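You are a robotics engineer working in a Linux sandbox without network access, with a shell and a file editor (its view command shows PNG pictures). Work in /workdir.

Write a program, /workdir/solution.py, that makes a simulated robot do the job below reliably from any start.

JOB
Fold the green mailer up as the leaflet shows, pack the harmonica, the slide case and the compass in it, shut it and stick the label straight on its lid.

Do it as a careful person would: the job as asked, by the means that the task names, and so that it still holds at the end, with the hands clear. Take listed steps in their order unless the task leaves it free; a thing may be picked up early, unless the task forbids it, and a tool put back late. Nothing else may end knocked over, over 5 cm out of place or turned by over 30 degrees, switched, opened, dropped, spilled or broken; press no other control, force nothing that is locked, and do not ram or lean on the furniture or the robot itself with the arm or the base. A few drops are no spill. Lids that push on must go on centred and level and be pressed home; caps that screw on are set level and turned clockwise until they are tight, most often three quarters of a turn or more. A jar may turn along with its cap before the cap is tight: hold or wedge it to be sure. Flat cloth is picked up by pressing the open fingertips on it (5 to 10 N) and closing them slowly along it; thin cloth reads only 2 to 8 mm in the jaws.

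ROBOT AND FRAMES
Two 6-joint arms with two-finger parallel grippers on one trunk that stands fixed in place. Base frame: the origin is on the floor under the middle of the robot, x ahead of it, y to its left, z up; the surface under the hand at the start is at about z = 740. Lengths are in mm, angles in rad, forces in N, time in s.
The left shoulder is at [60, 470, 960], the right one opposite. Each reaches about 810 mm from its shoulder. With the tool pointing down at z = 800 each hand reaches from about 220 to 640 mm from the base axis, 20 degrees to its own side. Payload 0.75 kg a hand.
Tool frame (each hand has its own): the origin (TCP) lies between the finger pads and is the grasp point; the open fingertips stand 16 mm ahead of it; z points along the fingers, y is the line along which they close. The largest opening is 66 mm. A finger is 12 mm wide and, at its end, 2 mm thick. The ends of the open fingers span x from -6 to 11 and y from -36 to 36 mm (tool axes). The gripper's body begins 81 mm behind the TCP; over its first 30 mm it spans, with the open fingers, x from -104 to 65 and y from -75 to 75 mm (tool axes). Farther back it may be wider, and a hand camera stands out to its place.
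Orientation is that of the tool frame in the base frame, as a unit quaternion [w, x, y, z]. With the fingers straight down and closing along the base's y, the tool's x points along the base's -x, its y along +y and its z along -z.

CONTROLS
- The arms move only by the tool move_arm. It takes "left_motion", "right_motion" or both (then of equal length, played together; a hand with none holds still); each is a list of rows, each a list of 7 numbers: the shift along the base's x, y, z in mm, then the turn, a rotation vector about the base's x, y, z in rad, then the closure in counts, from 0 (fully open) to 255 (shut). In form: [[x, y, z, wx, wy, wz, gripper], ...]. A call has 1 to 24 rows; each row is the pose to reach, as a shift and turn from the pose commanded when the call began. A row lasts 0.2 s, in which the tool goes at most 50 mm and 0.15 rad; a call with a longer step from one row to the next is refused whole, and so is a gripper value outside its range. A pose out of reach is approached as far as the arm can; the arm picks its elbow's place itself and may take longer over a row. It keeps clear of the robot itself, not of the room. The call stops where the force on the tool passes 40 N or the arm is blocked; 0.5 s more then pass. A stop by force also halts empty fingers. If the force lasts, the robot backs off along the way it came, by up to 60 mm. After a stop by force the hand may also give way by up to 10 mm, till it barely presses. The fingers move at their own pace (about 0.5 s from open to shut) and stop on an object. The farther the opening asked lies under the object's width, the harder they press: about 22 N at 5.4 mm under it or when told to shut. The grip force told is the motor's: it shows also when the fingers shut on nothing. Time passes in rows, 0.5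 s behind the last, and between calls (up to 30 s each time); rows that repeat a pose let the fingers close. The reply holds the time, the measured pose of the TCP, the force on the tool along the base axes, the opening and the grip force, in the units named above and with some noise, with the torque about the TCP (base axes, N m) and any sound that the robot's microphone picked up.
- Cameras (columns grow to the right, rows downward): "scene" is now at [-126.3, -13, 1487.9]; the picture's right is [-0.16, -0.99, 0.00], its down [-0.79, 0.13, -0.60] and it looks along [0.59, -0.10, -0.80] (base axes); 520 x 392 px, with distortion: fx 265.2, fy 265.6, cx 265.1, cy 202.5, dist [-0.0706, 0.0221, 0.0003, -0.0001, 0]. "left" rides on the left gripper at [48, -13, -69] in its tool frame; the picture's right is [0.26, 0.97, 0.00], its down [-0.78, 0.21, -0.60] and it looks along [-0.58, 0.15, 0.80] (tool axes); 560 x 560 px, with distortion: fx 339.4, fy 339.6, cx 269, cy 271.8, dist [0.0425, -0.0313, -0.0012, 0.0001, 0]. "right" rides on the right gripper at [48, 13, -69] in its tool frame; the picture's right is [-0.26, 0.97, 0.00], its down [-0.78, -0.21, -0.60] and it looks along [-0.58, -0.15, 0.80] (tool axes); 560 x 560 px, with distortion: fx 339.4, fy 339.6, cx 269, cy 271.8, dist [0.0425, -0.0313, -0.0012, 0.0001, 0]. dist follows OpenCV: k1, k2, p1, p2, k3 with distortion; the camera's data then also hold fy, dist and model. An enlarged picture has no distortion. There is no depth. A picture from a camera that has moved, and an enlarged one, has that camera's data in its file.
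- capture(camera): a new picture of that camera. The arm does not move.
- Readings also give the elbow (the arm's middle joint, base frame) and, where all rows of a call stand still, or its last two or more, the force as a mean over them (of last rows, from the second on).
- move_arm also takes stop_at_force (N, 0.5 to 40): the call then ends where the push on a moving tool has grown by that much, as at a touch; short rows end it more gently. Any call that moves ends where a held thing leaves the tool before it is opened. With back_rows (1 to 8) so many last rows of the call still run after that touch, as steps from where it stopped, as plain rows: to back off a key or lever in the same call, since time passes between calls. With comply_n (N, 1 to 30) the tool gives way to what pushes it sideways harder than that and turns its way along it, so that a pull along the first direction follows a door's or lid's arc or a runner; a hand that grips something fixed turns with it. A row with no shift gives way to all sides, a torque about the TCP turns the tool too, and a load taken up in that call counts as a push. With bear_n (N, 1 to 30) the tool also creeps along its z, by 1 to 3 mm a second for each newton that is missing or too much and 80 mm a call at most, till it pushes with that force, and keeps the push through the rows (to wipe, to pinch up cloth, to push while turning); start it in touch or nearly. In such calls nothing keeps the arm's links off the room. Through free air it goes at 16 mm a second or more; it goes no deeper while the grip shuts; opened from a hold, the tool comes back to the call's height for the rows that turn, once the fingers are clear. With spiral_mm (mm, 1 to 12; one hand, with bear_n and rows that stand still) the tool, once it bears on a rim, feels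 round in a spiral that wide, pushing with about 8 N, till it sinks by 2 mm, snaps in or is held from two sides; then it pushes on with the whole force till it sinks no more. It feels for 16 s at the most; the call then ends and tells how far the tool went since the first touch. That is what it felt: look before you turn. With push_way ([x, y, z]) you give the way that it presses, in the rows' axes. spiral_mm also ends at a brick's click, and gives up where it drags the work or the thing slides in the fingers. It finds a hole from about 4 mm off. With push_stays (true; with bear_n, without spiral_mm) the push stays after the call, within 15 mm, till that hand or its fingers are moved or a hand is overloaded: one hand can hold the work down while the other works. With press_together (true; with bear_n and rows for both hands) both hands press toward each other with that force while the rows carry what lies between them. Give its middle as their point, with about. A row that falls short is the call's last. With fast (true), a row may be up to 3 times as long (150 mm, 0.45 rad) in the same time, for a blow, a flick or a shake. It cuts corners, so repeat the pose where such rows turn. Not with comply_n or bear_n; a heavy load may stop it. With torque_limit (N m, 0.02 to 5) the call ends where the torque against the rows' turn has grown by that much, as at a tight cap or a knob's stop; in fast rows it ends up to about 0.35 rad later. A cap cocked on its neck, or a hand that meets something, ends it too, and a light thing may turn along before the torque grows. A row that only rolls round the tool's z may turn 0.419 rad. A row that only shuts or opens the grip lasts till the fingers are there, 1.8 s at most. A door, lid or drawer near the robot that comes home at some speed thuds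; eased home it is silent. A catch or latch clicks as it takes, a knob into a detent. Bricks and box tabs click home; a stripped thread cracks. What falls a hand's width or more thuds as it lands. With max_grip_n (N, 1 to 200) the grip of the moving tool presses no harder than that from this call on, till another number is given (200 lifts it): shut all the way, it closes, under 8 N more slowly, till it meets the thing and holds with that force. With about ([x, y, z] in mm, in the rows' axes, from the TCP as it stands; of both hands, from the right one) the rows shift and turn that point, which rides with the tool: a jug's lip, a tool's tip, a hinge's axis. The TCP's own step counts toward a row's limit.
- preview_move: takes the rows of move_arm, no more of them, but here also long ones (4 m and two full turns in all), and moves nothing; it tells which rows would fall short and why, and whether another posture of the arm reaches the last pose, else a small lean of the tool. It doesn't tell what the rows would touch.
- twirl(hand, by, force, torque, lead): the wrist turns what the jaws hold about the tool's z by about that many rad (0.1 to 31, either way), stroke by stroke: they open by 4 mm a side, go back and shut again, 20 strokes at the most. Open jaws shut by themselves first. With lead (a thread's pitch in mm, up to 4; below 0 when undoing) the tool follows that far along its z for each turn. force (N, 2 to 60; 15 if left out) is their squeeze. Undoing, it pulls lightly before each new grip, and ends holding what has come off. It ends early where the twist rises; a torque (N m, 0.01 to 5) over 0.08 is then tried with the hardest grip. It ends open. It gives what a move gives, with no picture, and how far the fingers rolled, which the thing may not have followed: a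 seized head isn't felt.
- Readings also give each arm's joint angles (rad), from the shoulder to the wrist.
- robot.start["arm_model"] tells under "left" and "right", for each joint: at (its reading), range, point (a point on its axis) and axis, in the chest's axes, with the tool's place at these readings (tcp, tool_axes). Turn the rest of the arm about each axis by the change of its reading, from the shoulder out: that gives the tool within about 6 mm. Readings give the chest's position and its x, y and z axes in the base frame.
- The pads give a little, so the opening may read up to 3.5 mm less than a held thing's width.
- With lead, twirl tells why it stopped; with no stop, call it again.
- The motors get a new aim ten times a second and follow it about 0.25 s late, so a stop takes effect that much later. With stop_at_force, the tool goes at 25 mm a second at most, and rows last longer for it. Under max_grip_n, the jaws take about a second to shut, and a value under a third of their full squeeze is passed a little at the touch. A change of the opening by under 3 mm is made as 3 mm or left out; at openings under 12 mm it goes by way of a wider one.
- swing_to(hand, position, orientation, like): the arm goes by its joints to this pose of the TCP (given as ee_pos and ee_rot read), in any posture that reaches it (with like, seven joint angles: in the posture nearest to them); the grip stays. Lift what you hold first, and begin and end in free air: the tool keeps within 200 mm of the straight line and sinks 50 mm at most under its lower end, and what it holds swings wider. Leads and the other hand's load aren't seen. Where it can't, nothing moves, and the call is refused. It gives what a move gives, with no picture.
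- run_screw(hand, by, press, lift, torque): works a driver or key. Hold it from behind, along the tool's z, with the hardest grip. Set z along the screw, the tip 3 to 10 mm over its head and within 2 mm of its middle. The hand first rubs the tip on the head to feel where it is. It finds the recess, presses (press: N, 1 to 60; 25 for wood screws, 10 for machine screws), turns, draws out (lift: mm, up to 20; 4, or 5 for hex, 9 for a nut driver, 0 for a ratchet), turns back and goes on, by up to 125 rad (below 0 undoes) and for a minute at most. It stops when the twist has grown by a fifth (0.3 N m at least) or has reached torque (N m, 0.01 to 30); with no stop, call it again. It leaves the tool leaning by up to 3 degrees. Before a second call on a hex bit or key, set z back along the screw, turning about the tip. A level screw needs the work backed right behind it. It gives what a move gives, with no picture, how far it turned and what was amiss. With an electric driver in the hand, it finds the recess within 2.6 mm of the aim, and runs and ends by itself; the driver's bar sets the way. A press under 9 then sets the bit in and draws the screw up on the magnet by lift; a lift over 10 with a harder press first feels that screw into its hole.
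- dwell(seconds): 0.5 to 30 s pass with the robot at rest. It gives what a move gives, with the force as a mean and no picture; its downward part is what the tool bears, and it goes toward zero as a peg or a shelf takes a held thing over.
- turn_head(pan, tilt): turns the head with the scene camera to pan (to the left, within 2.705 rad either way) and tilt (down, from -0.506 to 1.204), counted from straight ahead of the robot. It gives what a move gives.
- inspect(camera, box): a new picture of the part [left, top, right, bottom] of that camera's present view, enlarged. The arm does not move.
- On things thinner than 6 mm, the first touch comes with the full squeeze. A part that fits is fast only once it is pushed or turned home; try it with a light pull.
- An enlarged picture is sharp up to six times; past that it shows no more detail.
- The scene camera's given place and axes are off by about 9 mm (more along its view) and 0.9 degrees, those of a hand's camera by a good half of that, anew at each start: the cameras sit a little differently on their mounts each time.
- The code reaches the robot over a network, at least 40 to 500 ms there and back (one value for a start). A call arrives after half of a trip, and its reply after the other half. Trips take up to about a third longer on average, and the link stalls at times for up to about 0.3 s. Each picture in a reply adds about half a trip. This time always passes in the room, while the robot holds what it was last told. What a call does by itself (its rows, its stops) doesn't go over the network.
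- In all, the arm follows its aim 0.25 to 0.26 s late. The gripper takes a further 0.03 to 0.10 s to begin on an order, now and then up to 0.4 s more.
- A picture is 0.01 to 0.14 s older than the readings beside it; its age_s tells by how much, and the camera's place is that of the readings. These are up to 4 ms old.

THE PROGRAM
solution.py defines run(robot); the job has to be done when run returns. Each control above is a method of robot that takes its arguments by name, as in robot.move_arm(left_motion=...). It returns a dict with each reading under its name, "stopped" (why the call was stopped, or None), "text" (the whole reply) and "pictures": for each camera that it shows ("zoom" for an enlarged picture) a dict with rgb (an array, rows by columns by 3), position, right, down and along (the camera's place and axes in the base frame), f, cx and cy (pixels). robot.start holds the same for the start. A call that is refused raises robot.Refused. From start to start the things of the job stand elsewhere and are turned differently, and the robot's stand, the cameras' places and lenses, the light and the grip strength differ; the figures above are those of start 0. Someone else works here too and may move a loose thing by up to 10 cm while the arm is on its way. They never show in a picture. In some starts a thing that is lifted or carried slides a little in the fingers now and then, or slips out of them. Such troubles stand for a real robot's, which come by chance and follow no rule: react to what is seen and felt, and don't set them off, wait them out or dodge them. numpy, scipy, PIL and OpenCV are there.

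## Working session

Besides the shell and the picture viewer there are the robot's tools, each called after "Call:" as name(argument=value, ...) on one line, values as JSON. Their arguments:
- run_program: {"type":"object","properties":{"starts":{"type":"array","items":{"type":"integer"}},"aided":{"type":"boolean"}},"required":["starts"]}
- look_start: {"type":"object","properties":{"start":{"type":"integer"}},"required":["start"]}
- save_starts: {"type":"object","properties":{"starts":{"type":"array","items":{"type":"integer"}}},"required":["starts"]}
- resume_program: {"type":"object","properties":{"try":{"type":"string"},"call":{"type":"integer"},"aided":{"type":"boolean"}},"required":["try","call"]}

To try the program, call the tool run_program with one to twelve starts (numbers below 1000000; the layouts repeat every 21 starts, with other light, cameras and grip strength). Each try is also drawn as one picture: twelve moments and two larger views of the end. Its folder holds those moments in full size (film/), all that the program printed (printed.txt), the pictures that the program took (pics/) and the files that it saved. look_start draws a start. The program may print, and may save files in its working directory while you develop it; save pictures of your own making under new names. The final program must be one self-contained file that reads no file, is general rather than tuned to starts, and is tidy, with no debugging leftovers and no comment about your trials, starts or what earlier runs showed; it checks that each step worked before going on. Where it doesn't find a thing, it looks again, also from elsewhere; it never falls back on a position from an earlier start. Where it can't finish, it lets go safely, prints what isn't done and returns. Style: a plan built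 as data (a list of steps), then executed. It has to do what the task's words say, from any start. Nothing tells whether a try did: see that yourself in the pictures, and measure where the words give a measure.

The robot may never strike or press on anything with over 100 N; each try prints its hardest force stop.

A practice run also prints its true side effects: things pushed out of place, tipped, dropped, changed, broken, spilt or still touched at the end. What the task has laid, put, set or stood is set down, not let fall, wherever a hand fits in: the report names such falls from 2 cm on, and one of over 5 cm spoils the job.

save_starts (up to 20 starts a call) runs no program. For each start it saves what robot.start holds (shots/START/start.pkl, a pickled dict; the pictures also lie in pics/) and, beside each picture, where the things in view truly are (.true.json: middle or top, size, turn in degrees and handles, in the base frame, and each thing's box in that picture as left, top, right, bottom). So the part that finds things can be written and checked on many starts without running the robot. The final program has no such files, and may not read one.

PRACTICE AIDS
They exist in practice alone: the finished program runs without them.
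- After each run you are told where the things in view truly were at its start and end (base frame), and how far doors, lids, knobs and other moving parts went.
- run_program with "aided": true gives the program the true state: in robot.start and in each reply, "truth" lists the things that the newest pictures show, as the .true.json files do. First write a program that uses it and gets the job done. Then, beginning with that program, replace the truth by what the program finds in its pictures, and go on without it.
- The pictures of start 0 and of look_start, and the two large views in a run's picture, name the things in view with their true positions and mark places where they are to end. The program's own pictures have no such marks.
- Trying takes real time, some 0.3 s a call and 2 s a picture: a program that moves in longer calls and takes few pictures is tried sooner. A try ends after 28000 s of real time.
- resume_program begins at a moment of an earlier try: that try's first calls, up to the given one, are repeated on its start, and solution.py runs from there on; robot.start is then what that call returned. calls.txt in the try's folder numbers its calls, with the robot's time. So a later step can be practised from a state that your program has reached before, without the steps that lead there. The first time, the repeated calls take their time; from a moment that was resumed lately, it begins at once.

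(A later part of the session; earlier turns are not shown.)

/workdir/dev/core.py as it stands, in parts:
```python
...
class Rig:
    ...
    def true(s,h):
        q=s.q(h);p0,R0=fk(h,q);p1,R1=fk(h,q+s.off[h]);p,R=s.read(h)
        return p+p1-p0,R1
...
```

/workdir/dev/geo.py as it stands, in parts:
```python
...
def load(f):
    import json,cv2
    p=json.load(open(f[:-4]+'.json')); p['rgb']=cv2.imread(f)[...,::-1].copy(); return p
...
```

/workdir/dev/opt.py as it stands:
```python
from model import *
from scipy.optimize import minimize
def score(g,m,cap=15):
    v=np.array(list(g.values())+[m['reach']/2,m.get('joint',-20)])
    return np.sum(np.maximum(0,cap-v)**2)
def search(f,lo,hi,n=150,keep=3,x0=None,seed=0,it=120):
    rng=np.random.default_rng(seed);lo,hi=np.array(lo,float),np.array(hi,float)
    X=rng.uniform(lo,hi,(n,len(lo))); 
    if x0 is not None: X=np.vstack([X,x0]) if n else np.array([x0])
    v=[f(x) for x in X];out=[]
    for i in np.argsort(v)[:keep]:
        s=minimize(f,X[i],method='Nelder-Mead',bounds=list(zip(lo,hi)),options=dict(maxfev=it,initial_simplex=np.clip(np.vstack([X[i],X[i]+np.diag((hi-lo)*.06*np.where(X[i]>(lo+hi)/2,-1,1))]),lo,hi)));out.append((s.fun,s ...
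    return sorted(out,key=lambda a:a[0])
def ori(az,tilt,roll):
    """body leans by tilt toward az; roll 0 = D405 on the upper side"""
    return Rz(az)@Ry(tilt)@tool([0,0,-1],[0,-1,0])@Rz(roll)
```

```bash
cd /workdir; sed -n 240,460p dev/steps.py; cat dev/model.py
```

```text
def carry(g,h,pose,F=(0,0,-2)):
    p,R=here(g,h); a=g.box.copy(); d=np.array(pose)-a; way=[]
    for t in np.linspace(0,1,5):
        g.box=a+d*t; way.append(wp(g,p,R,None,F))
    g.go({h:way},v=20)
def sweep2(g,s):
    h=hands(s)[0]
    def O(ro,ph,d=64.3,dn=-1,fr=0,ft=0,lam=10,w=66,dz=0):
        a,t=np.radians([ro,ro+ph]); e=np.array([np.cos(t),0,np.sin(t)]); n=np.array([-np.sin(t),0,np.cos(t)])
        p=np.array([98.2+58*np.cos(a),0,1.4+58*np.sin(a)+dz])+d*e+dn*n
        return V(s,p[0],p[2],lam,w,-fr*e+ft*n,y=0,outer=True,fw=np.interp(ro,(15,60),(0,12)))
    fly(g,h,*O(0,0,72,dz=70)[:2]); mv(g,h,O(0,0,72,dz=50),O(0,0,72,dz=6),v=25)
    mv(g,h,O(0,0,72),O(0,0,72,ft=-5),v=2.5); say(g,'table',h)
    mv2(g,h,O(0,0,70,fr=2,ft=-3),O(0,0,fr=12,ft=-3),v=2.5); say(g,'edge',h,hands(s)[1])
    mv2(g,h,O(0,0,fr=12,ft=1),v=2.5); say(g,'edge',h); peek(g)
    mv2(g,h,O(1,3,fr=11,ft=2),O(3,11,fr=10,ft=1),v=4); say(g,'3/11',h); peek(g)
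    mv2(g,h,O(6,20,fr=9,ft=1),O(10,30,fr=7,ft=1),O(15,38,fr=6,ft=1),v=5); peek(g,'15/38')
    if ang(g,'rl'[s<0]+'t')<10: raise RuntimeError('not lifted')
    mv2(g,h,O(22,45,62,-2,3,2),O(30,52,60,-2,1,2,12,55),O(39,58,58,-2,0,2,14,45),v=6); peek(g,'39/58')
    mv2(g,h,O(48,64,57,-2,0,2,16,35),O(62,72,56,-2,0,2,20,25),O(76,76,55,-2,0,2,25,20),v=7); peek(g,'76/76'); say(g,'',h); wait(g,8)
    mv(g,h,O(60,60,55,-3,0,0,25,20),O(42,42,55,-5,0,0,25,20),O(36,30,55,-20,0,0,25,20),v=14); peek(g,'off')
def roll6(g,s):
    h,o=hands(s); I=(-2,0,0)
    def L(x,z,lam,w,F=I,grip=None): return V(s,x,z,lam,w,F,grip=grip,outer=True)
    mv(g,h,V(s,215,75,16,30),V(s,205,65,12,40),v=20); sync(g)
    mv(g,h,V(s,165,70,14,50,I),V(s,135,80,17,60,I),V(s,105,83,20,66,I),v=9); peek(g,'b')
    mv(g,h,V(s,80,80,22,66,I),V(s,64,72,22,62,I),v=6); peek(g,'c')
    mv(g,h,V(s,61,60,20,54,I),L(101,37,16,48),v=5); peek(g,'d'); say(g,'',h)
    mv(g,h,L(101,28,10,46),L(101,20,6,42),L(101,13,5,35),v=4,w=.05); peek(g,'35'); say(g,'',h)
    mv(g,h,L(100,14,5,24,(0,0,0)),v=2); peek(g,'w24')
    mv(g,h,L(100,16,5,12,(0,0,0),grip=0),v=2,hold=5,max_grip_n=200); peek(g,'shut'); say(g,'',h)
    mv(g,h,L(100,16,5,10,(0,0,-8),0),hold=2); peek(g,'down')
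    for lam in (-2,-8,-14):
        r=mv(g,h,L(100,16,lam,10,(0,0,-8),0),hold=1,w=.03); say(g,'roll %d'%lam,h); peek(g)
def refold(g,s):
    h=hands(s)[0]
    def P(x,z,w,F=0): return side(s,(x,0,z),ori(0,65,0),w,(-F,0,0))
    fly(g,h,*P(150,110,0)[:2]); mv(g,h,P(145,80,54),P(135,30,54),v=25)
    mv(g,h,P(100,29,50,2),P(75,28,50,3),P(54,28,55,3),v=7); peek(g,'refold'); say(g,'',h); wait(g,16)
    mv(g,h,P(80,29,52),P(115,30,50),P(150,90,50),v=14); peek(g,'refolded')
def mv2(g,h,*way,**kw):
    o=HANDS[h=='left']; p,R=here(g,o); Fz=g.F[o][2]
    return g.go({h:[wp(g,*w) for w in way],o:[wp(g,p,R,None,(-.8*w[3][0],-.8*w[3][1],Fz)) for w in way]},**kw)
def pry(g,h,hinge,out,r,top,R,push=12,need=1,high=70,dwell=4):
    o=np.array([*out,0.]); c=np.r_[hinge,1.4]; f=R[:,1]*np.sign(R[:,1]@o)*33; side=6*abs(R[2,0])
    def P(th,dr=0,fr=0,ft=0,dn=-1,dz=0):
        t=np.radians(th); e=o*np.cos(t)+Z*np.sin(t); n=Z*np.cos(t)-o*np.sin(t)
        return (c+(r+dr)*e+Z*(dz+side)+dn*n-f,R,66,-fr*e+ft*n)
    fly(g,h,*P(0,8,dz=high)[:2]); mv(g,h,P(0,8,dz=high*.7),P(0,8,dz=6),v=25)
    mv(g,h,P(0,8),P(0,8,0,-5),v=2.5); say(g,'table',h)
    mv2(g,h,P(0,6,2,-4),P(0,0,push,-4),v=2.5); say(g,'edge',h)
    mv2(g,h,*[P(t,0,np.interp(t,(0,40),(push,push*.75)),need) for t in np.linspace(0,top,int(top/8)+1)],v=5); say(g,'lift',h); peek(g)
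    wait(g,dwell)
    mv2(g,h,P(top*.7,0,4),P(top*.5,4),P(top*.4,14),v=10); peek(g,'pried')
def sweep3(g,s):
    h=hands(s)[0]
    def O(ro,ph,d=64.3,dn=-1,fr=0,ft=0,lam=10,w=66,dz=0):
        a,t=np.radians([ro,ro+ph]); e=np.array([np.cos(t),0,np.sin(t)]); n=np.array([-np.sin(t),0,np.cos(t)])
        p=np.array([98.2+58*np.cos(a),0,1.4+58*np.sin(a)+dz])+d*e+dn*n
        return V(s,p[0],p[2],lam,w,-fr*e+ft*n,y=0,outer=True,fw=np.interp(ro,(15,60),(0,12)))
    pry(g,h,(s*159.6,0),(s,0),61,70,O(0,0)[1])
    mv(g,h,O(0,20,76,dz=-10),O(0,24,65,dz=-9),v=8)
    mv2(g,h,O(2,30,62,fr=3,ft=1,dz=-8),O(8,36,61,fr=3,ft=2,dz=-7),O(15,40,60,-2,2,2,dz=-5),v=5); peek(g,'15/40')
    mv2(g,h,O(22,45,59,-2,2,2,dz=-3),O(30,52,58,-2,1,2,12,55),O(39,58,57,-2,0,2,14,45),v=6); peek(g,'39/58')
    mv2(g,h,O(48,64,56,-2,0,2,16,35),O(62,72,55,-2,0,2,20,25),O(76,76,55,-2,0,2,25,20),v=7); peek(g,'76/76'); say(g,'',h); wait(g,8)
    if ang(g,'rl'[s<0]+'o')<30: raise RuntimeError('not lifted')
    mv(g,h,O(60,60,55,-3,0,0,25,20),O(42,42,55,-5,0,0,25,20),O(36,30,55,-20,0,0,25,20),v=14); peek(g,'off')
def both(g,ways,**kw): return g.go({h:[wp(g,*w) for w in way] for h,way in ways.items()},**kw)
def SA(s,z,lam,w,F=(0,0,0),x=101): return U(s,x,z,lam,w,F,y=14,outer=True)
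def straddle(g,s):
    h,o=hands(s); I=(-2,0,0)
    def P(x,z,lam,w,F=I): return U(s,x,z,lam,w,F,y=14)
    fly(g,h,*P(225,130,54,0)[:2]); sync(g)
    mv(g,h,P(220,110,54,64,(0,0,0)),P(205,68,54,64,(0,0,0)),v=20)
    mv2(g,h,P(165,70,55,66),P(135,78,56,66),P(105,82,57,66),v=9); peek(g,'b')
    mv2(g,h,SA(s,27,60,66,I),v=6); peek(g,'c')
    mv2(g,h,SA(s,25,62,52,I),SA(s,23,62,38,I),SA(s,23,62,38,(-2,0,-8)),v=4); peek(g,'d'); say(g,'',h)
def SB(s,th,F=0,dn=3.5,d=46,y=-12):
    t=np.radians(th); e=np.array([-np.cos(t),0,-np.sin(t)]); n=np.array([-np.sin(t),0,np.cos(t)])
    return side(s,np.array([92,y,61.5])+d*e+dn*n,Rx(8)@spat((1,0),-29,1),0,-F*n)
def tuck(g,s):
    h,o=hands(s)
    fly(g,o,*SB(s,0,dn=70)[:2]); peek(g); sync(g)
    mv(g,o,SB(s,0,dn=20),SB(s,10),v=15); mv(g,o,SB(s,30,1),SB(s,45,2),SB(s,60,2),v=6); peek(g,'60'); say(g,'',o,h)
    both(g,{o:[SB(s,68,4),SB(s,80,10),SB(s,90,14)],h:[SA(s,24,62,42,(-4,0,0)),SA(s,24,62,44,(-9,0,0)),SA(s,24,62,44,(-13,0,0))]},v=3); peek(g,'90'); say(g,'',o,h)
    for F in (6,12,18,24,30):
        r=both(g,{o:[SB(s,90,7)],h:[SA(s,23,62,38,(-7,0,-F))]},v=3,hold=1); say(g,'press %d'%F,o,h); peek(g)
        if 'click' in r['text']: break
def SA(s,z,lam,w,F=(0,0,0),x=101): return U(s,x,z,lam,w,F,y=0,outer=True)
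def straddle(g,s):
    h,o=hands(s); I=(-2,0,0)
    def P(x,z,lam,w,F=I): return U(s,x,z,lam,w,F,y=0)
    fly(g,h,*P(225,130,54,0)[:2]); sync(g)
    mv(g,h,P(220,110,54,64,(0,0,0)),P(205,68,54,64,(0,0,0)),v=20)
    mv2(g,h,P(165,70,55,66),P(135,78,56,66),P(105,82,57,66),v=9); peek(g,'b')
    mv2(g,h,SA(s,27,60,66,I),v=6); peek(g,'c')
    mv2(g,h,SA(s,25,60,52,I),SA(s,23,60,42,I),v=4); peek(g,'d'); wait(g,8)
    mv2(g,h,SA(s,40,60,42,I),SA(s,54,60,22,I),v=4); peek(g,'e'); say(g,'',h)
    clamp(g,s)
def clamp(g,s):
    h,o=hands(s)
    mv2(g,h,SA(s,58,60,13,(-4,0,0)),SA(s,55,60,10,(-4,0,-10)),v=4); peek(g,'f'); say(g,'',h)
def SB(s,th,F=0,dn=3.5,d=46,y=0,down=0):
    t=np.radians(th); e=np.array([-np.cos(t),0,-np.sin(t)]); n=np.array([-np.sin(t),0,np.cos(t)])
    c=[np.interp(th,(40,90),(96,92)),y,np.interp(th,(40,90),(65,62))]
    return side(s,np.array(c)+d*e+dn*n,Rx(12)@spat((1,0),-29,1),0,-F*n-Z*down)
def tuck(g,s):
    h,o=hands(s)
    fly(g,o,*SB(s,0,dn=70)[:2]); peek(g); sync(g)
    mv(g,o,SB(s,-10,dn=20),SB(s,0),v=15); mv(g,o,SB(s,15,1),SB(s,30,1),SB(s,45,2),v=6); peek(g,'45'); say(g,'',o,h)
    for th,F in ((60,3),(75,5),(90,8)):
        both(g,{o:[SB(s,th,F)],h:[SA(s,53,60,10,(-3-F*.8,0,-10))]},v=3); peek(g,str(th)); say(g,'',o,h)
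    for F in (16,22,28,33):
        r=both(g,{o:[SB(s,90,8,d=48,down=6)],h:[SA(s,51,60,10,(-9,0,-F))]},v=3,hold=1); say(g,'press %d'%F,o,h); peek(g)
        if 'click' in r['text']: break
def WP(s,a,e=34,dn=-4,d=(0,0,0),F=0):
    az=-16+32*(150-a)/160; n=frames({'B':90,'rw':a})['rw'][0][:,2]
    return side(s,on({'B':90,'rw':a},'rw',87+e,160,dn)+d,ori(az,55,0),0,F*n-F*.5*frames({'B':90,'rw':a})['rw'][0][:,0]*(a<60))
def wing(g,s,top=150):
    h=hands(s)[0]
    fly(g,h,*WP(s,-10,45,-14,(110,-20,60))[:2]); mv(g,h,WP(s,-10,45,-14,(40,0,30)),WP(s,-10,36,-14),v=25)
    for k in range(3):
        mv2(g,h,*[WP(s,a,F=3) for a in np.linspace(k*top/3,(k+1)*top/3,4)],v=9); peek(g,'wing'); say(g,'',h)
    wait(g,16)
    mv(g,h,*[WP(s,a) for a in np.linspace(top,90,4)],WP(s,80,34,-14),WP(s,80,34,-14,(55,0,40)),v=14); peek(g,'wing done')
def margin(g,h,p,R):
    q,d=ik(h,p-R@TIP,R)
    return -99 if q is None else min(np.degrees(np.minimum(q[0]-LO,HI-q[0]).min()),(595-d)/2)
def pack(g,name,p,R0,tilt,tilt0,width,turns):
    h='right'; g.zoom('scene',[270,110,470,260]); t=g.T[name]; c=np.array([*t['centre'][:2],748+6.]); Rp=Rx(tilt)@R0
    Rs=[Rz(t['yaw']+a)@Rx(tilt0)@R0 for a in turns]; R=max(Rs,key=lambda R:min(margin(g,h,c+Z*z,R) for z in (0,90)))
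    g.swing(h,c+Z*110,R); g.go({h:[(c+Z*80,R,0),(c+Z*30,R,0)]},v=25); g.settle([h]); g.go({h:(c,R,0)},v=10); g.settle([h])
    g.go({h:(c,R,255)},hold=3,max_grip_n=12); say(g,'pick',h)
    g.go({h:(c+Z*130,R,255)},v=25); p=np.array(p,float); up=-Rp[:,2]
    fly(g,h,p+up*125+[230,0,20],Rp); mv(g,h,(p+up*125,Rp),v=40); mv(g,h,(p+up*15,Rp),v=15); g.settle([h]); peek(g); mv(g,h,(p,Rp),v=5); say(g,'down',h)
    mv(g,h,(p,Rp,width+6),hold=2); mv(g,h,(p+up*125,Rp),v=20); mv(g,h,(p+up*125+[230,0,20],Rp),v=40); peek(g); print(name,B(g,g.T[name]['centre']),g.T[name]['yaw'],g.T[name]['tilt'])
RH=tool([0,0,-1],[0,-1,0]); RC=spat((1,0),0,1)
def packall(g):
    pack(g,'harmonica',(0,30,16),RH,30,0,27,(0,180))
    pack(g,'slide case',(-30,-12,10),RC,10,10,54,(0,90,180,270))
    pack(g,'compass',(34,-12,10),RC,10,10,50,range(0,360,30))
RT=Rx(12)@spat((1,0),0,1)
def hold2(g,h,xy=(0,-6),F=22):
    s=-SIDE[h]; R=side(s,Z,RT)[1]; p=np.r_[xy,4]
    mv(g,h,(p+[0,-45,130],R,66),(p+[0,-2,10],R),v=25); mv(g,h,(p,R),(p,R,66,-Z*F),v=3)
def unhold2(g,h):
    s=-SIDE[h]; p,R=here(g,h); mv(g,h,(p,R),(p+[0,-45,130],R),(np.array([s*250,-70,170]),R),v=35)
def enter2(g,h):
    s=-SIDE[h]; R=side(s,Z,RT)[1]; fly(g,h,(s*270,-70,170),R)
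def FP(ph,w,L=0,r=14,F=0):
    Rw,t=frames({'B':90,'L':L,'T':ph})['T']
    return (Rw@[0,224.5+r,1.4]+t,Rw@Rx(-90)@RH,w,-Z*F)
def flap(g,top=112):
    h='right'; p,R,*_=FP(0,40)
    fly(g,h,(270,-40,270),R); mv(g,h,(p+Z*75,R,40),v=40); mv(g,h,FP(0,40),v=15); g.settle([h]); peek(g,'over')
    mv(g,h,FP(0,0),hold=4,max_grip_n=22); say(g,'pinch',h); mv(g,h,FP(0,0,F=6))
    for k in range(3): mv(g,h,*[FP(a,0,F=6) for a in np.linspace(k*top/3,(k+1)*top/3,4)],v=6,w=.06); peek(g,'flap'); say(g,'',h)
    wait(g,16); mv(g,h,*[FP(a,0,F=4) for a in np.linspace(top,70,5)],FP(68,0),v=6,w=.08); mv(g,h,FP(68,24),hold=1)
    mv(g,h,FP(68,24,r=70),v=20); peek(g,'flap done')
def VH(L,ph,a=25,r=28,gap=0,tilt=None,w=None,F=0):
    A={'B':90,'L':L,'T':ph}; b=on(A,'L',0,224.5-a,-1.4-gap); f=on(A,'T',0,224.5+r,-1.4)
    if tilt is None: tilt=np.degrees(np.arctan2(b[2]-f[2],b[1]-f[1])); w=np.linalg.norm(b-f)
    R=Rx(tilt)@RH; u=Rx(tilt)@[0,1,0]
    return (b-u*w/2,R,w,R[:,2]*F)
def pin(g,s,F=10):
    h=hands(s)[0]
    fly(g,h,*SA(s,150,60,10,x=230)[:2]); mv(g,h,SA(s,80,60,10,x=125),SA(s,60,60,10,x=104),v=20); g.settle([h]); mv(g,h,SA(s,55,60,10,x=99),SA(s,52,60,10,(0,0,-F),x=99),v=3); say(g,'pin',h)
def shut(g):
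    h='right'; p,R,*_=VH(0,60,gap=6,tilt=0,w=66)
    mv(g,h,(p+[0,-60,110],R,66),(p+Z*80,R,66),v=30); mv(g,h,(p,R),v=15)
    mv(g,h,*[VH(L,60,tilt=0,w=66) for L in np.linspace(0,40,5)],v=8); peek(g,'40'); say(g,'',h)
    mv(g,h,VH(44,62,r=36),VH(46,80,r=32,F=2),v=5); peek(g,'80'); say(g,'',h)
    mv(g,h,VH(48,100,r=30,F=3),VH(50,115,F=3),v=4); peek(g,'115'); say(g,'',h)
    mv(g,h,VH(60,115,F=3),VH(70,112,F=3),v=4); peek(g,'in'); say(g,'',h)
    mv(g,h,VH(73,105,tilt=35,w=55),VH(76,100,tilt=10,w=66),v=5); peek(g,'76'); say(g,'',h)
    mv(g,h,VH(90,90,tilt=10,w=66),VH(90,90,tilt=10,w=66,F=10),v=4); peek(g,'shut'); say(g,'',h); wait(g,15)
    shift(g,h,Z*70,v=10); peek(g,'free'); wait(g,10); peek(g)
def shut(g):
    h='right'
    def G(L,ph,D,**kw): return (*VH(L,ph,**kw)[:3],-Z*D)
    p,R,*_=G(0,60,0,a=-45,gap=3,tilt=0,w=38)
    mv(g,h,(p+[0,-60,30],R,38),(p+Z*20,R,38),v=30); mv(g,h,(p,R),v=15); g.settle([h])
    mv(g,h,G(2,60,2,a=-20,gap=3,tilt=0,w=38),G(5,60,5,a=0,gap=3,tilt=0,w=42),v=6); peek(g,'level'); say(g,'',h)
    mv(g,h,G(10,60,8,a=20,gap=2,tilt=0,w=42),v=6); peek(g,'down'); say(g,'',h)
    mv(g,h,G(13,118,9,a=22,r=34),v=3); peek(g,'grip'); say(g,'',h)
    for Ls in ((20,28),(36,44),(52,60),(68,)):
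        mv(g,h,*[G(L,118,np.interp(L,(13,50),(9,5)),a=22,r=34) for L in Ls],v=6,w=.06); peek(g,str(Ls[-1])); say(g,'',h)
    mv(g,h,G(71,105,4,tilt=35,w=55,a=22),G(74,100,4,tilt=10,w=66,a=22),v=5); peek(g,'74'); say(g,'',h)
    mv(g,h,G(90,90,4,tilt=10,w=66,a=22),G(90,90,12,tilt=10,w=66,a=22),v=4); peek(g,'shut'); say(g,'',h); wait(g,15)
    shift(g,h,Z*70,v=10); peek(g,'free'); wait(g,10); peek(g)
def LP(y,z,w,th=58,az=-12,F=(0,0,0),grip=None,x=0):
    a=np.radians(az); R=Rx(-th)@tool([np.sin(a),np.cos(a),0],[0,0,1])
    return (np.array([x,y,z])+R[:,1]*w/2,R,w if grip is None else grip,F)
def lsay(g,tag):
    g.cap('left'); t=g.T['label']; print(g.n,tag,B(g,t['centre']),t['yaw'],t['tilt'],t['size'],t['foot_top_z'],'| w%.0f/%.0f e%s'%(g.r['left_width'],g.r['left_grasp_force'],BR(g).T@g.err('left')))
def takelabel(g):
    h='left'; t=g.T['label']; box=g.box; g.box=np.r_[t['centre'][:2],np.radians(t['yaw'])]+g.shift
    fly(g,h,*LP(-55,150,50)[:2]); mv(g,h,LP(-55,120,50),LP(-52,62,50),v=20); g.settle([h]); lsay(g,'before')
    mv(g,h,LP(-32,62,50),v=5); lsay(g,'under'); mv(g,h,LP(-30,71,50),LP(-27,78,46),v=4); lsay(g,'lifted'); g.look(W(g,0,0,75),110)
    mv(g,h,LP(-27,78,20),LP(-27,78,0),v=3,hold=4,max_grip_n=20); lsay(g,'shut')
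    mv(g,h,LP(-32,100,0),v=5); lsay(g,'peel'); mv(g,h,LP(-32,150,0),v=6); lsay(g,'up'); g.look(W(g,0,0,110),130)
    g.box=box
def movebox(g,pose):
    h='right'; R=spat((1,0),0,-1)@np.eye(3); R=Ry(0)@RH; R=Ry(20)@RH
    mv(g,h,((60,0,160),R,66),((2,0,70),R),v=30); mv(g,h,((0,0,60),R),((0,0,60),R,66,(0,0,-14)),v=3); carry(g,h,pose,(0,0,-14))
    mv(g,h,((0,0,60),R),((2,0,75),R),((130,20,150),R),v=25); peek(g,'moved'); sync(g)
RP=Ry(42)@RH
def dab(g,h,x,y,F=6,w=0,R=RP):
    mv(g,h,((x+3,y,72),R,w),((x,y,62),R,w),v=8); mv(g,h,((x,y,61),R,w,(0,0,-F)),((x,y,61),R,w,(0,0,-F)),v=3,hold=2); mv(g,h,((x+3,y,72),R,w),v=8)
def laylabel(g,az=-12):
    h='left'; th=42; d=65.5; top=58.5
    def P(a,dz=0,slack=0,w=0,dy=0): return LP(38-(d-slack)*np.cos(np.radians(a))+dy,top+(d-slack)*np.sin(np.radians(a))+dz,w,th,az)
    fly(g,h,*P(th,70)[:2]); mv(g,h,P(th,12),v=12); g.settle([h]); lsay(g,'over'); g.look(W(g,0,0,70),130)
    mv(g,h,P(th,-2),v=4); lsay(g,'touch'); mv(g,h,P(34),P(26,0,.5),v=4); lsay(g,'26'); mv(g,h,P(18,0,1),P(9,0,1.5),v=4); lsay(g,'9'); g.look(W(g,0,0,70),130)
    mv(g,'right',((60,40,110),RP,0),v=25)
    for y in (32,16): dab(g,'right',0,y)
    lsay(g,'dabbed'); mv(g,'right',((3,16,62),RP,0),((0,12,61),RP,0,(0,0,-6)),v=4)
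    mv(g,h,P(9,0,1.5,14),v=3,hold=2); lsay(g,'open'); mv(g,h,P(9,0,1.5,14,-10),v=2); lsay(g,'-10'); mv(g,h,P(9,0,1.5,14,-30),v=3); lsay(g,'-30'); mv(g,h,P(9,60,1.5,14,-50),v=15); g.look(W(g,0,0,70),130)
    park(g,h)
    for y in (0,-12,-24,-33): dab(g,'right',0,y)
    mv(g,'right',((160,0,150),RP),v=30); peek(g); g.look(W(g,0,0,60),100); print(g.T['label'])
from geo import *
import cv2
from scipy.spatial import ConvexHull
TH=1.4
def mir(p,s): return [(s*x,y) for x,y in p]
PANELS={'base':(None,None,None,[(-98,-56.5),(98,-56.5),(98,56.5),(-98,56.5)]),
 'F':('base',(0,-56.5),(0,-1),[(-96,-56.5),(96,-56.5),(96,-115.3),(-96,-115.3)]),
 'B':('base',(0,56.5),(0,1),[(-96,56.5),(96,56.5),(96,115),(-96,115)]),
 'L':('B',(0,115),(0,1),[(-88,115),(88,115),(88,224.5),(-88,224.5)]),
 'T':('L',(0,224.5),(0,1),[(83,224.5),(83,254),(76,271),(59,278),(-59,278),(-76,271),(-83,254),(-83,224.5)])}
for c,s in (('r',1),('l',-1)):
    ear=[(95,60.5),(148,61),(148,97.8),(122.5,111.8),(95,113.8)]
    PANELS[c+'fe']=('F',(s*95,0),(s,0),[(s*x,-y) for x,y in ear]); PANELS[c+'be']=('B',(s*95,0),(s,0),mir(ear,s))
    PANELS[c+'o']=('base',(s*98.2,0),(s,0),mir([(98.2,-58),(156.2,-58),(156.2,58),(98.2,58)],s))
    PANELS[c+'t']=(c+'o',(s*156.2,0),(s,0),mir([(156.2,-54),(163,-54),(163,54),(156.2,54)],s))
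    PANELS[c+'i']=(c+'t',(s*163,0),(s,0),mir([(163,-54),(220.5,-51),(220.5,51),(163,54)],s))
    PANELS[c+'w']=('L',(s*87,0),(s,0),mir([(87,118),(96,118.5),(105,123.5),(115,133.5),(126,147.5),(137,164),(137,201.5),(87,219)],s))
def frames(A):
    T={'base':(np.eye(3),np.zeros(3))}
    for k,(par,pt,out,_) in PANELS.items():
        if par is None: continue
        a=A.get(k,A.get(k[1:],0) if k[0] in 'rl' else 0)
        r=rv(np.cross([*out,0],[0,0,1])*np.radians(a)); c=np.array([*pt,TH]); R,t=T[par]
        T[k]=(R@r,R@(c-r@c)+t)
    return T
def on(A,k,x,y,dz=0):
    R,t=frames(A)[k]; return R@[x,y,TH+dz]+t
class Hull:
    def __init__(s,V,step=7):
        s.V=np.array(V,float); h=ConvexHull(s.V); s.eq=np.unique(h.equations.round(5),axis=0)
        s.faces=[];E=set()
        for e in s.eq:
            i=np.nonzero(abs(s.V@e[:3]+e[3])<.05)[0]; c=s.V[i].mean(0); u=unit(s.V[i[0]]-c); v=np.cross(e[:3],u)
            i=i[np.argsort(np.arctan2((s.V[i]-c)@v,(s.V[i]-c)@u))]; s.faces.append(i)
            E|={tuple(sorted((a,b))) for a,b in zip(i,np.roll(i,1))}
        s.P=np.vstack([np.linspace(s.V[a],s.V[b],int(np.linalg.norm(s.V[a]-s.V[b])/step)+2) for a,b in E])
        s.c=s.V.mean(0); s.r=np.linalg.norm(s.V-s.c,axis=1).max()
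    def d(s,X): return (X@s.eq[:,:3].T+s.eq[:,3]).max(1)
def boxv(x,y,z): return [(a,b,c) for a in x for b in y for c in z]
def octa(c,r): return [np.array(c)+r*np.array(v) for v in boxv((-1,1),(-.5,.5),(-.5,.5))+boxv((-.5,.5),(-1,1),(-.5,.5))+boxv((-.5,.5),(-.5,.5),(-1,1))]
PH={k:Hull([(x,y,z) for x,y in v[3] for z in (0,2*TH)]) for k,v in PANELS.items()}
def finger(s): return Hull(boxv((-3.5,8.5),(0,2*s),(16,))+boxv((-28,28),(8*s,26*s),(-54,))+boxv((-20,20),(8*s,26*s),(-81,)),5)
PARTS={'f+':finger(1),'f-':finger(-1),'rail':Hull(boxv((-22,20),(-75,75),(-105,-81))),'body':Hull(boxv((-28,28),(-35,35),(-225,-105)),12),
 'd405':Hull(boxv((-125,-68),(-21,21),(-142,-92))),'brk':Hull(boxv((-68,-25),(-15,15),(-135,-110))),'cam':Hull(octa((0,0,0),15)),'arm':Hull(boxv((-28,28),(-30,30),(0,300)),15)}
TIP=np.array([2.5,0,16.])
def toW(box): return rv([0,0,box[2]]),np.array([box[0],box[1],740.])
BOX=(365,0,-np.pi/2)
def hand(h,p,R,w,box=BOX):
    """p: tip centre in the box frame, w: opening. returns parts and the arm's margins"""
    o=np.asarray(p,float)-R@TIP; out=[]
    for k,H in PARTS.items():
        if k=='arm': continue
        d={'f+':[0,w/2,0],'f-':[0,-w/2,0],'cam':[49,-13 if h=='left' else 13,-78]}.get(k,[0,0,0])
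        out.append((h[0]+':'+k,H,R,o+R@d))
    Rb,tb=toW(box); q,d=ik(h,Rb@o+tb,Rb@R); m={'reach':595-d}
    if q is not None:
        q=q[0]; m['joint']=np.degrees(np.minimum(q-LO,HI-q).min()); m['q']=np.degrees(q)
        _,_,P,_=fk(h,q,True); wr=Rb.T@(P[4]-tb); el=Rb.T@(P[2]-tb)
        out.append((h[0]+':arm',PARTS['arm'],tool(el-wr,np.cross(el-wr,[0,0,1])),wr))
    return out,m
def card(A): return [(k,PH[k],R,t) for k,(R,t) in frames(A).items()]
def dist(a,b,cut=40):
    _,H,R,t=a;_,G,S,u=b
    if np.linalg.norm(R@H.c+t-S@G.c-u)>H.r+G.r+cut: return cut
    return min(cut,G.d((H.P@R.T+t-u)@S).min(),H.d((G.P@S.T+u-t)@R).min())
def gaps(parts,others=(),box=BOX,skip=(),cut=40):
    out={}; Rb,tb=toW(box)
    for a in parts:
        X=a[1].P@a[2].T+a[3]; Xw=X@Rb.T+tb
        if a[0][2]!='f': out[a[0]+'/table']=X[:,2].min()
        out[a[0]+'/robot']=np.maximum(Xw[:,0]-180,Xw[:,2]-885).min()
        for b in others:
            k=a[0]+'/'+b[0]
            if not any(s in k for s in skip): out[k]=dist(a,b,cut)
    return out
def worst(g,n=3): return ' '.join('%s=%d'%(k,g[k]) for k in sorted(g,key=g.get)[:n] if g[k]<40)
def render(objs,az=-90,el=45,size=(400,330),scale=.85,centre=(0,20,60),title=''):
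    a,e=np.radians([az,el]); v=np.array([np.cos(a)*np.cos(e),np.sin(a)*np.cos(e),np.sin(e)]); r=np.array([-np.sin(a),np.cos(a),0]); u=np.cross(v,r)
    W,Hh=size; im=np.full((Hh,W,3),235,np.uint8); Z=np.full((Hh,W),-1e9); gx,gy=np.meshgrid(np.arange(W),np.arange(Hh))
    for name,H,R,t in objs:
        V=H.V@R.T+t-centre; S=np.c_[W/2+V@r*scale,Hh/2-V@u*scale]
        col=np.array((70,170,60) if ':' not in name else (200,120,90) if name[0]=='l' else (90,110,210))
        for f,eq in zip(H.faces,H.eq):
            n=R@eq[:3]
            if n@v<1e-3: continue
            m=np.zeros((Hh,W),np.uint8); cv2.fillConvexPoly(m,np.int32(S[f].round()),1); cv2.polylines(m,[np.int32(S[f].round())],True,2)
            z=(n@V[f[0]]-(n@r)*(gx-W/2)/scale-(n@u)*(Hh/2-gy)/scale)/(n@v); z=np.clip(z,(V[f]@v).min(),(V[f]@v).max())
            k=(m>0)&(z>Z); Z[k]=z[k]; im[k]=col*(.55+.45*abs(n@unit([.3,-.5,.8]))); im[k&(m==2)]=col*.35
    cv2.putText(im,title,(3,12),0,.4,(0,0,0),1); return im
def grid(ims,cols,out='/workdir/pics/a.png'):
    ims=ims+[ims[0]*0]*(-len(ims)%cols);cv2.imwrite(out,np.vstack([np.hstack(ims[i:i+cols]) for i in range(0,len(ims),cols)]))
def ln(az,tilt,yaxis):
    a,t,y=np.radians([az,tilt,yaxis])
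    return tool(-np.array([np.cos(a)*np.sin(t),np.sin(a)*np.sin(t),np.cos(t)]),[np.cos(y),np.sin(y),0])
```

```bash
cd /workdir; cat dev/opt.py dev/dry.py dev/lg.py dev/sheet.py; cat solution.py; ls runs/020_start11 runs/021_start11; ls runs | wc -l
```

```text
from model import *
from scipy.optimize import minimize
def score(g,m,cap=15):
    v=np.array(list(g.values())+[m['reach']/2,m.get('joint',-20)])
    return np.sum(np.maximum(0,cap-v)**2)
def search(f,lo,hi,n=150,keep=3,x0=None,seed=0,it=120):
    rng=np.random.default_rng(seed);lo,hi=np.array(lo,float),np.array(hi,float)
    X=rng.uniform(lo,hi,(n,len(lo))); 
    if x0 is not None: X=np.vstack([X,x0]) if n else np.array([x0])
    v=[f(x) for x in X];out=[]
    for i in np.argsort(v)[:keep]:
        s=minimize(f,X[i],method='Nelder-Mead',bounds=list(zip(lo,hi)),options=dict(maxfev=it,initial_simplex=np.clip(np.vstack([X[i],X[i]+np.diag((hi-lo)*.06*np.where(X[i]>(lo+hi)/2,-1,1))]),lo,hi)));out.append((s.fun,s.x))
    return sorted(out,key=lambda a:a[0])
def ori(az,tilt,roll):
    """body leans by tilt toward az; roll 0 = D405 on the upper side"""
    return Rz(az)@Ry(tilt)@tool([0,0,-1],[0,-1,0])@Rz(roll)
"""dry run of solution.py against a perfect robot: reach, joint ends, keep-out"""
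import sys,runpy,pickle,traceback; sys.path.insert(0,'/workdir/dev')
import core,steps,model
from core import *
class Fake:
    class Refused(Exception): pass
    def __init__(s): s.start=pickle.load(open('/workdir/shots/11/start.pkl','rb')); s.start={k:v for k,v in s.start.items() if k not in('truth',)}; s.q=None
    def bind(s,g):
        s.g=g; s.q={h:g.qd[h].copy() for h in HANDS}; s.p={h:g.cmd[h] for h in HANDS}; s.w={h:66. for h in HANDS}; s.worst={}
    def check(s,h,q):
        m=np.degrees(np.minimum(q-LO,HI-q)); p,R=fk(h,q+s.g.off[h]); ko=99;tb=99
        for k,H in model.PARTS.items():
            if k in('arm','f+','f-'): continue
            X=(H.V+([49,-13*SIDE[h],-78] if k=='cam' else 0))@R.T+p; ko=min(ko,np.maximum(X[:,0]-180,X[:,2]-885).min()); tb=min(tb,X[:,2].min()-740)
        d=ik(h,*fk(h,q))[1]
        for name,v,lim in (('joint%d'%(m.argmin()+1),m.min(),5),('reach',595-d,8),('keepout',ko,4),('table',tb,5)):
            if v<lim:
                fr=[f for f in traceback.extract_stack() if f.filename.endswith(('steps.py','solution.py')) and f.name not in('mv','fly','shift','hold','unhold','park')][-1]
                k='%s:%d %s %s'%(fr.name,fr.lineno,h,name); s.worst[k]=min(v,s.worst.get(k,99))
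    def reply(s):
        r={'text':'','stopped':None,'pictures':{}}
        for h in HANDS:
            p,R=fk(h,s.q[h]); r.update({h+'_ee_pos':p,h+'_ee_rot':R2q(R),h+'_joint angles':np.insert(s.q[h],2,0),h+'_width':s.w[h],h+'_grasp_force':0,h+'_ft_force':np.zeros(3)})
        return r
    def move_arm(s,**a):
        for h in HANDS:
            p0,R0=s.p[h]
            for row in a.get(h+'_motion',[]):
                s.p[h]=(p0+row[:3],rv(row[3:6])@R0); q=ik1(h,*s.p[h],s.q[h])
                if abs(q-s.q[h]).max()>1: print('JUMP',h,np.degrees(s.q[h]),np.degrees(q))
                s.q[h]=q; s.check(h,q); s.w[h]=66*(1-row[6]/255)
        return s.reply()
    def swing_to(s,hand,position,orientation,like):
        s.p[hand]=(np.array(position),q2R(orientation)); s.q[hand]=ik1(hand,*s.p[hand],np.delete(like,2)); s.check(hand,s.q[hand]); return s.reply()
    def dwell(s,seconds): return s.reply()
f=Fake()
for name in('resume','restore'):
    def wrap(fn):
        def w(s,*a): fn(s,*a); f.bind(s); s.r.update(f.reply())
        return w
    setattr(Rig,name,wrap(getattr(Rig,name)))
Rig.save=Rig.look=Rig.cap=Rig.zoom=Rig.settle=lambda *a,**k:None
steps.ang=lambda *a:50
steps.lsay=steps.sync=steps.say=steps.see=steps.peek=lambda *a,**k:None
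try: runpy.run_path('/workdir/solution.py')['run'](f)
except Exception: print(''.join(traceback.format_exc().splitlines(True)[-14:]))
for k,v in f.worst.items(): print(k,int(v))
print('dry done')
"""lg.py run a b [hand]: log of calls"""
import sys; sys.path.insert(0,'/workdir/dev')
from steps import *
run,a,b=sys.argv[1],int(sys.argv[2]),int(sys.argv[3]); hs=sys.argv[4:] or ['right']
for e in pickle.load(open('/workdir/runs/%s/log.pkl'%run,'rb')):
    if a<=e['n']<=b and e['tag'] in('move','dwell'):
        g=Rig.__new__(Rig); g.__dict__.update(e['state']); g.r=e
        print(e['n'],'%.0f'%e['time'],*['| %s goal%s e%s f%s w%.0f/%.0f rot%s'%(h[0],B(g,g.goal[h][0]).round(),BR(g).T@g.err(h),(BR(g).T@g.r[h+'_ft_force']).round().astype(int),e[h+'_width'],e[h+'_grasp_force'],np.degrees(BR(g).T@logR(g.tip(h)[1]@g.goal[h][1].T))) for h in hs])
import cv2,numpy as np,glob,sys,os
# usage: sheet.py out cols scale files...
def sheet(out,cols,scale,files):
    ims=[]
    for f in files:
        im=cv2.imread(f); im=cv2.resize(im,None,fx=scale,fy=scale,interpolation=cv2.INTER_AREA if scale<1 else cv2.INTER_CUBIC)
        cv2.putText(im,os.path.basename(f)[:-4],(3,14),0,0.5,(0,255,255),1); ims.append(im)
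    H=max(i.shape[0] for i in ims);W=max(i.shape[1] for i in ims)
    rows=-(-len(ims)//cols);S=np.zeros((rows*H,cols*W,3),np.uint8)
    for k,im in enumerate(ims): S[k//cols*H:k//cols*H+im.shape[0],k%cols*W:k%cols*W+im.shape[1]]=im
    cv2.imwrite(out,S)
if __name__=='__main__': sheet(sys.argv[1],int(sys.argv[2]),float(sys.argv[3]),sys.argv[4:])
import sys; sys.path.insert(0,'/workdir/dev')
from steps import *
def run(robot):
    g=Rig(robot); g.resume('069_start11',574); g.mute=('right front ear','right back ear','left front ear','left back ear','right outer wall','right wall top','right inner wall','left outer wall','left wall top','left inner wall','front wall','back wall')
    try:
        g.box=np.r_[374,-92,np.radians(-85)]+g.shift
        movebox(g,np.r_[400,10,-np.pi/2]+g.shift); laylabel(g)
    finally: g.save()
runs/020_start11:
calls.txt
film
film.png
log.pkl
printed.txt
solution.py

runs/021_start11:
calls.txt
film
film.png
log.pkl
printed.txt
solution.py
69
```

```bash
cd /workdir; cat runs/020_start11/printed.txt | cut -c1-250; echo; cat runs/021_start11/printed.txt | cut -c1-250; echo; cat runs/028_start11/printed.txt | cut -c1-250; python3 -c "
import json
d=json.load(open('shots/3/pics/000_scene.true.json'))
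for t in d['things']: print(t)
" | cut -c1-330
```

```text
72 in 18.9 [431.0, 1.0] -90.0 0 [-115.9    7.4] [-113.    8.] [-3.6  2.1]
73 45 47.9 [431.0, 1.0] -90.0 0 [-94.   34.3] [-96.8  37.5] [-4.3 -6.5]
74 to 60 65.2 [431.0, 1.0] -90.0 0 [-79.3  43.9] [-84.  43.] [-6.6 -3.2]
75 rel 33.1 [431.0, 1.0] -90.0 0 [-103.8   23.3] [-103.1   24.9] [0.1 2.3]
76 to 90 90.7 [431.0, 1.0] -90.0 0 [-57.   51.7] [-59.5  51.3] [-9.5  0. ]
77 held 94.9 [430.0, 1.0] -90.0 0 [-53.2  52.1] [-59.4  51.3] [-4.9  0.7]
78 rel 54.9 [430.0, 2.0] -90.0 0 [-99.6  32. ] [-98.3  32.5] [1.5 2.7]
79 to 110 113.1 [430.0, 2.0] -90.0 0 [-38.1  49.4] [-42.2  49.4] [-9.  2.]
80 rel 60.2 [430.0, 2.0] -90.0 0 [-92.   37.3] [-92.3  39.5] [ 2.2 -0.3]
81 to 130 132.1 [430.0, 2.0] -90.0 0 [-24.6  40.7] [-26.6  41.7] [-7.1  4.3]
82 rel 69.1 [430.0, 2.0] -90.0 0 [-85.   44.7] [-85.1  44.9] [ 5.2 -3.6]
83 wait 69.1 [430.0, 2.0] -90.0 0 [-86.   48.5] [-85.1  44.8] [ 2.1 -1.4]

84 to 130 219.7 132.3 [430.0, 2.0] -90.0 0 [-23.2  42.7] [-26.6  41.8] [-7.5  3.7]
85 rel 223.8 73.1 [430.0, 2.0] -90.0 0 [-84.   44.7] [-85.1  45. ] [ 5.5 -3.2]
86 to 130 227.3 132.9 [430.0, 2.0] -90.0 0 [-23.6  41.2] [-26.7  41.8] [-7.6  2.8]
87 held 238.2 134.6 [430.0, 2.0] -90.0 0 [-22.3  40.2] [-26.7  41.9] [-5.7  2.7]
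88 rel 241.8 79.8 [430.0, 2.0] -90.0 0 [-76.6  48.1] [-77.1  49.3] [ 5.  -2.4]
89 to 130 245.3 134.3 [430.0, 2.0] -90.0 0 [-22.4  40.6] [-26.7  41.8] [-8.1  4.1]
90 held 276.1 136.2 [430.0, 2.0] -90.0 0 [-21.2  39.5] [-26.7  41.9] [-3.6  4.5]
91 rel 279.8 81.0 [430.0, 2.0] -90.0 0 [-77.7  47.2] [-77.1  49.2] [ 4.6 -3.4]
92 to 130 282.9 132.2 [430.0, 2.0] -90.0 0 [-23.9  41.9] [-26.6  41.7] [-7.7  3.5]
93 held 313.7 134.9 [430.0, 3.0] -89.0 0 [-22.   40.2] [-26.6  41.7] [-3.3  3.1]
94 held 344.5 135.3 [430.0, 3.0] -89.0 0 [-21.9  40. ] [-26.6  41.7] [-2.8  3. ]
95 rel 347.8 81.0 [430.0, 3.0] -89.0 0 [-69.   50.2] [-68.5  52. ] [ 5.3 -4.1]
96 to 150 351.7 142.1 [431.0, 4.0] -89.0 0 [-14.7  35.4] [-14.7  28.9] [-17.9  20.8]
97 rel 355.9 82.8 [431.0, 4.0] -88.0 0 [-67.4  50.5] [-68.5  52. ] [ 4.8 -3.1]
98 to 170 360.6 144.0 [432.0, 4.0] -88.0 0 [-14.5  33.1] [-7.8 13.1] [-19.2  27. ]
99 rel 365.4 84.5 [432.0, 4.0] -88.0 0 [-68.2  51.3] [-68.5  52. ] [ 5.3 -2.8]

45 edge box 354,-3,741,-90/0  | r w66/0 e[0.1 1.2 2.3] f[  6 -19   0]
46 lift box 355,-4,741,-89/0  | r w66/0 e[10.4 21.8 -2.2] f[ 1  0 -4]
48 top box 355,-4,741,-89/0  | r w66/0 e[ 3.7  4.7 -3.5] f[ 5 -4  1]
49 held box 355,-4,741,-89/0  | r w66/0 e[ 3.   6.9 -3.9] f[ 2 -1  1]
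51 rel box 355,-4,741,-89/0  | r w66/0 e[-0.2 -0.5 -1.6] f[ 0  0 -4]
62 edge box 354,-2,741,-89/0  | r w66/0 e[-1.7 -1.6 -0.1] f[13 -5  6]
63 lift box 353,-1,741,-89/0 rbe=62 | r w66/0 e[ 2.2 -1.5 -2.9] f[10 -7  6]
65 ear box 353,-1,741,-89/0 rbe=35 | r w66/0 e[-1.2  0.7  0.5] f[ 1 -1 -4]
68 at box 353,-1,741,-89/0 rbe=35 | r w66/0 e[-0.6  0.3 -0.7] f[ 2 -5  3]
69 under box 353,-1,741,-89/0 rbe=50 | r w66/0 e[0.4 2.1 1. ] f[ 5  0 -4]
71 45 box 353,-1,741,-89/0 B=30 rbe=52 | r w47/4 e[ 6.4  4.4 -5.8] f[ 4 10 -2]
72 85 box 352,1,741,-88/0 B=74 rbe=34 | r w23/2 e[ 8.7  7.1 -3.4] f[12  4 -4]
74 pinch box 352,1,741,-88/0 B=79 rbe=2 | r w3/23 e[ 9.   4.3 -3. ] f[11 -7  5]
76 unhold box 352,2,742,-88/0 B=79 rbe=2 | r w3/22 e[ 8.7  4.3 -3. ] f[ 4  4 15]
78 top box 347,7,743,-86/1 B=135 | r w3/22 e[3.3 2.8 2. ] f[ 3  2 21]
80 held box 346,7,743,-86/1 B=135 | r w3/22 e[3.1 2.4 2.2] f[ 0  5 18]
81 ret box 348,8,746,-85/2 rfe=1 B=82 rbe=4 | r w2/20 e[0.5 0.2 0.9] f[ 0  0 -4]
83 off box 348,9,741,-85/0 rfe=1 B=78 rbe=11 | r w30/0 e[-0.8 -1.2 -1.9] f[-3  5 -4]
{'name': 'green mailer', 'centre': [341.0, -36.0, 741.0], 'size': [196.0, 113.0, 3.0], 'yaw': -76.0, 'tilt': 0, 'foot_top_z': [740.0, 743.0], 'box': [198, 181, 266, 232]}
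{'name': 'harmonica', 'centre': [459.0, -432.0, 757.0], 'size': [100.0, 27.0, 18.0], 'yaw': 110.0, 'tilt': 0, 'foot_top_z': [748.0, 766.0], 'box': [317, 144, 343, 161]}
{'name': 'green mailer inside', 'top': [345.0, -35.0, 743.0], 'size': [152.0, 86.0], 'yaw': -76.0}
{'name': 'slide case', 'centre': [628.0, -401.0, 756.0], 'size': [54.0, 54.0, 17.0], 'yaw': 111.0, 'tilt': 0, 'foot_top_z': [748.0, 765.0], 'box': [297, 117, 317, 132]}
{'name': 'compass', 'centre': [535.0, -388.0, 756.0], 'size': [50.0, 50.0, 16.0], 'yaw': 87.0, 'tilt': 0, 'foot_top_z': [748.0, 764.0], 'box': [305, 135, 318, 146]}
{'name': 'label', 'centre': [419.0, 265.0, 815.0], 'size': [50.0, 76.0, 0.0], 'yaw': -90.0, 'tilt': 0, 'foot_top_z': [815.0, 816.0], 'box': [122, 183, 139, 206]}
{'name': 'green mailer right inner wall', 'centre': [388.0, -222.0, 741.0], 'handles': [[393.0, -242.0, 741.0]], 'moves': 'turns', 'axis': [-0.97, -0.24, 0.0], 'pivot': [381.0, -194.0, 741.0], 'now': 0.0, 'shut_open': [90.0, 0.0], 'box': [268, 169, 297, 196]}
{'name': 'green mailer right wall top', 'centre': [380.0, -191.0, 741.0], 'moves': 'turns', 'axis': [-0.97, -0.24, 0.0], 'pivot': [379.0, -188.0, 741.0], 'now': 0.0, 'shut_open': [90.0, 0.0], 'box': [266, 174, 283, 197]}
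{'name': 'keepsake board', 'centre': [541.0, -407.0, 744.0], 'size': [160.0, 260.0, 8.0], 'yaw': 107.0, 'tilt': 0, 'foot_top_z': [740.0, 748.0], 'box': [280, 115, 354, 172]}
{'name': 'green mailer right outer wall', 'centre': [372.0, -160.0, 741.0], 'moves': 'turns', 'axis': [-0.97, -0.24, 0.0], 'pivot': [365.0, -132.0, 741.0], 'now': -0.0, 'shut_open': [90.0, 0.0], 'box': [251, 174, 282, 205]}
{'name': 'green mailer right front ear', 'centre': [288.0, -173.0, 741.0], 'handles': [[297.0, -191.0, 741.0]], 'moves': 'turns', 'axis': [-0.97, -0.24, 0.0], 'pivot': [280.0, -149.0, 741.0], 'now': -0.0, 'shut_open': [90.0, 0.0], 'box': [266, 200, 285, 218]}
{'name': 'green mailer front wall', 'centre': [258.0, -57.0, 741.0], 'moves': 'turns', 'axis': [-0.24, 0.97, 0.0], 'pivot': [286.0, -50.0, 741.0], 'now': 0.0, 'shut_open': [90.0, 0.0], 'box': [213, 205, 275, 242]}
{'name': 'green mailer left front ear', 'centre': [230.0, 59.0, 741.0], 'handles': [[229.0, 79.0, 741.0]], 'moves': 'turns', 'axis': [0.97, 0.24, 0.0], 'pivot': [234.0, 35.0, 741.0], 'now': -0.0, 'shut_open': [90.0, 0.0], 'box': [198, 232, 218, 246]}
{'name': 'green mailer left outer wall', 'centre': [310.0, 87.0, 741.0], 'moves': 'turns', 'axis': [0.97, 0.24, 0.0], 'pivot': [317.0, 59.0, 741.0], 'now': -0.0, 'shut_open': [90.0, 0.0], 'box': [181, 205, 212, 241]}
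{'name': 'green mailer left wall top', 'centre': [302.0, 119.0, 741.0], 'moves': 'turns', 'axis': [0.97, 0.24, 0.0], 'pivot': [303.0, 115.0, 741.0], 'now': 0.0, 'shut_open': [90.0, 0.0], 'box': [180, 213, 193, 240]}
{'name': 'green mailer right back ear', 'centre': [452.0, -132.0, 741.0], 'handles': [[453.0, -152.0, 741.0]], 'moves': 'turns', 'axis': [-0.97, -0.24, 0.0], 'pivot': [448.0, -107.0, 741.0], 'now': 0.0, 'shut_open': [90.0, 0.0], 'box': [243, 168, 262, 181]}
```

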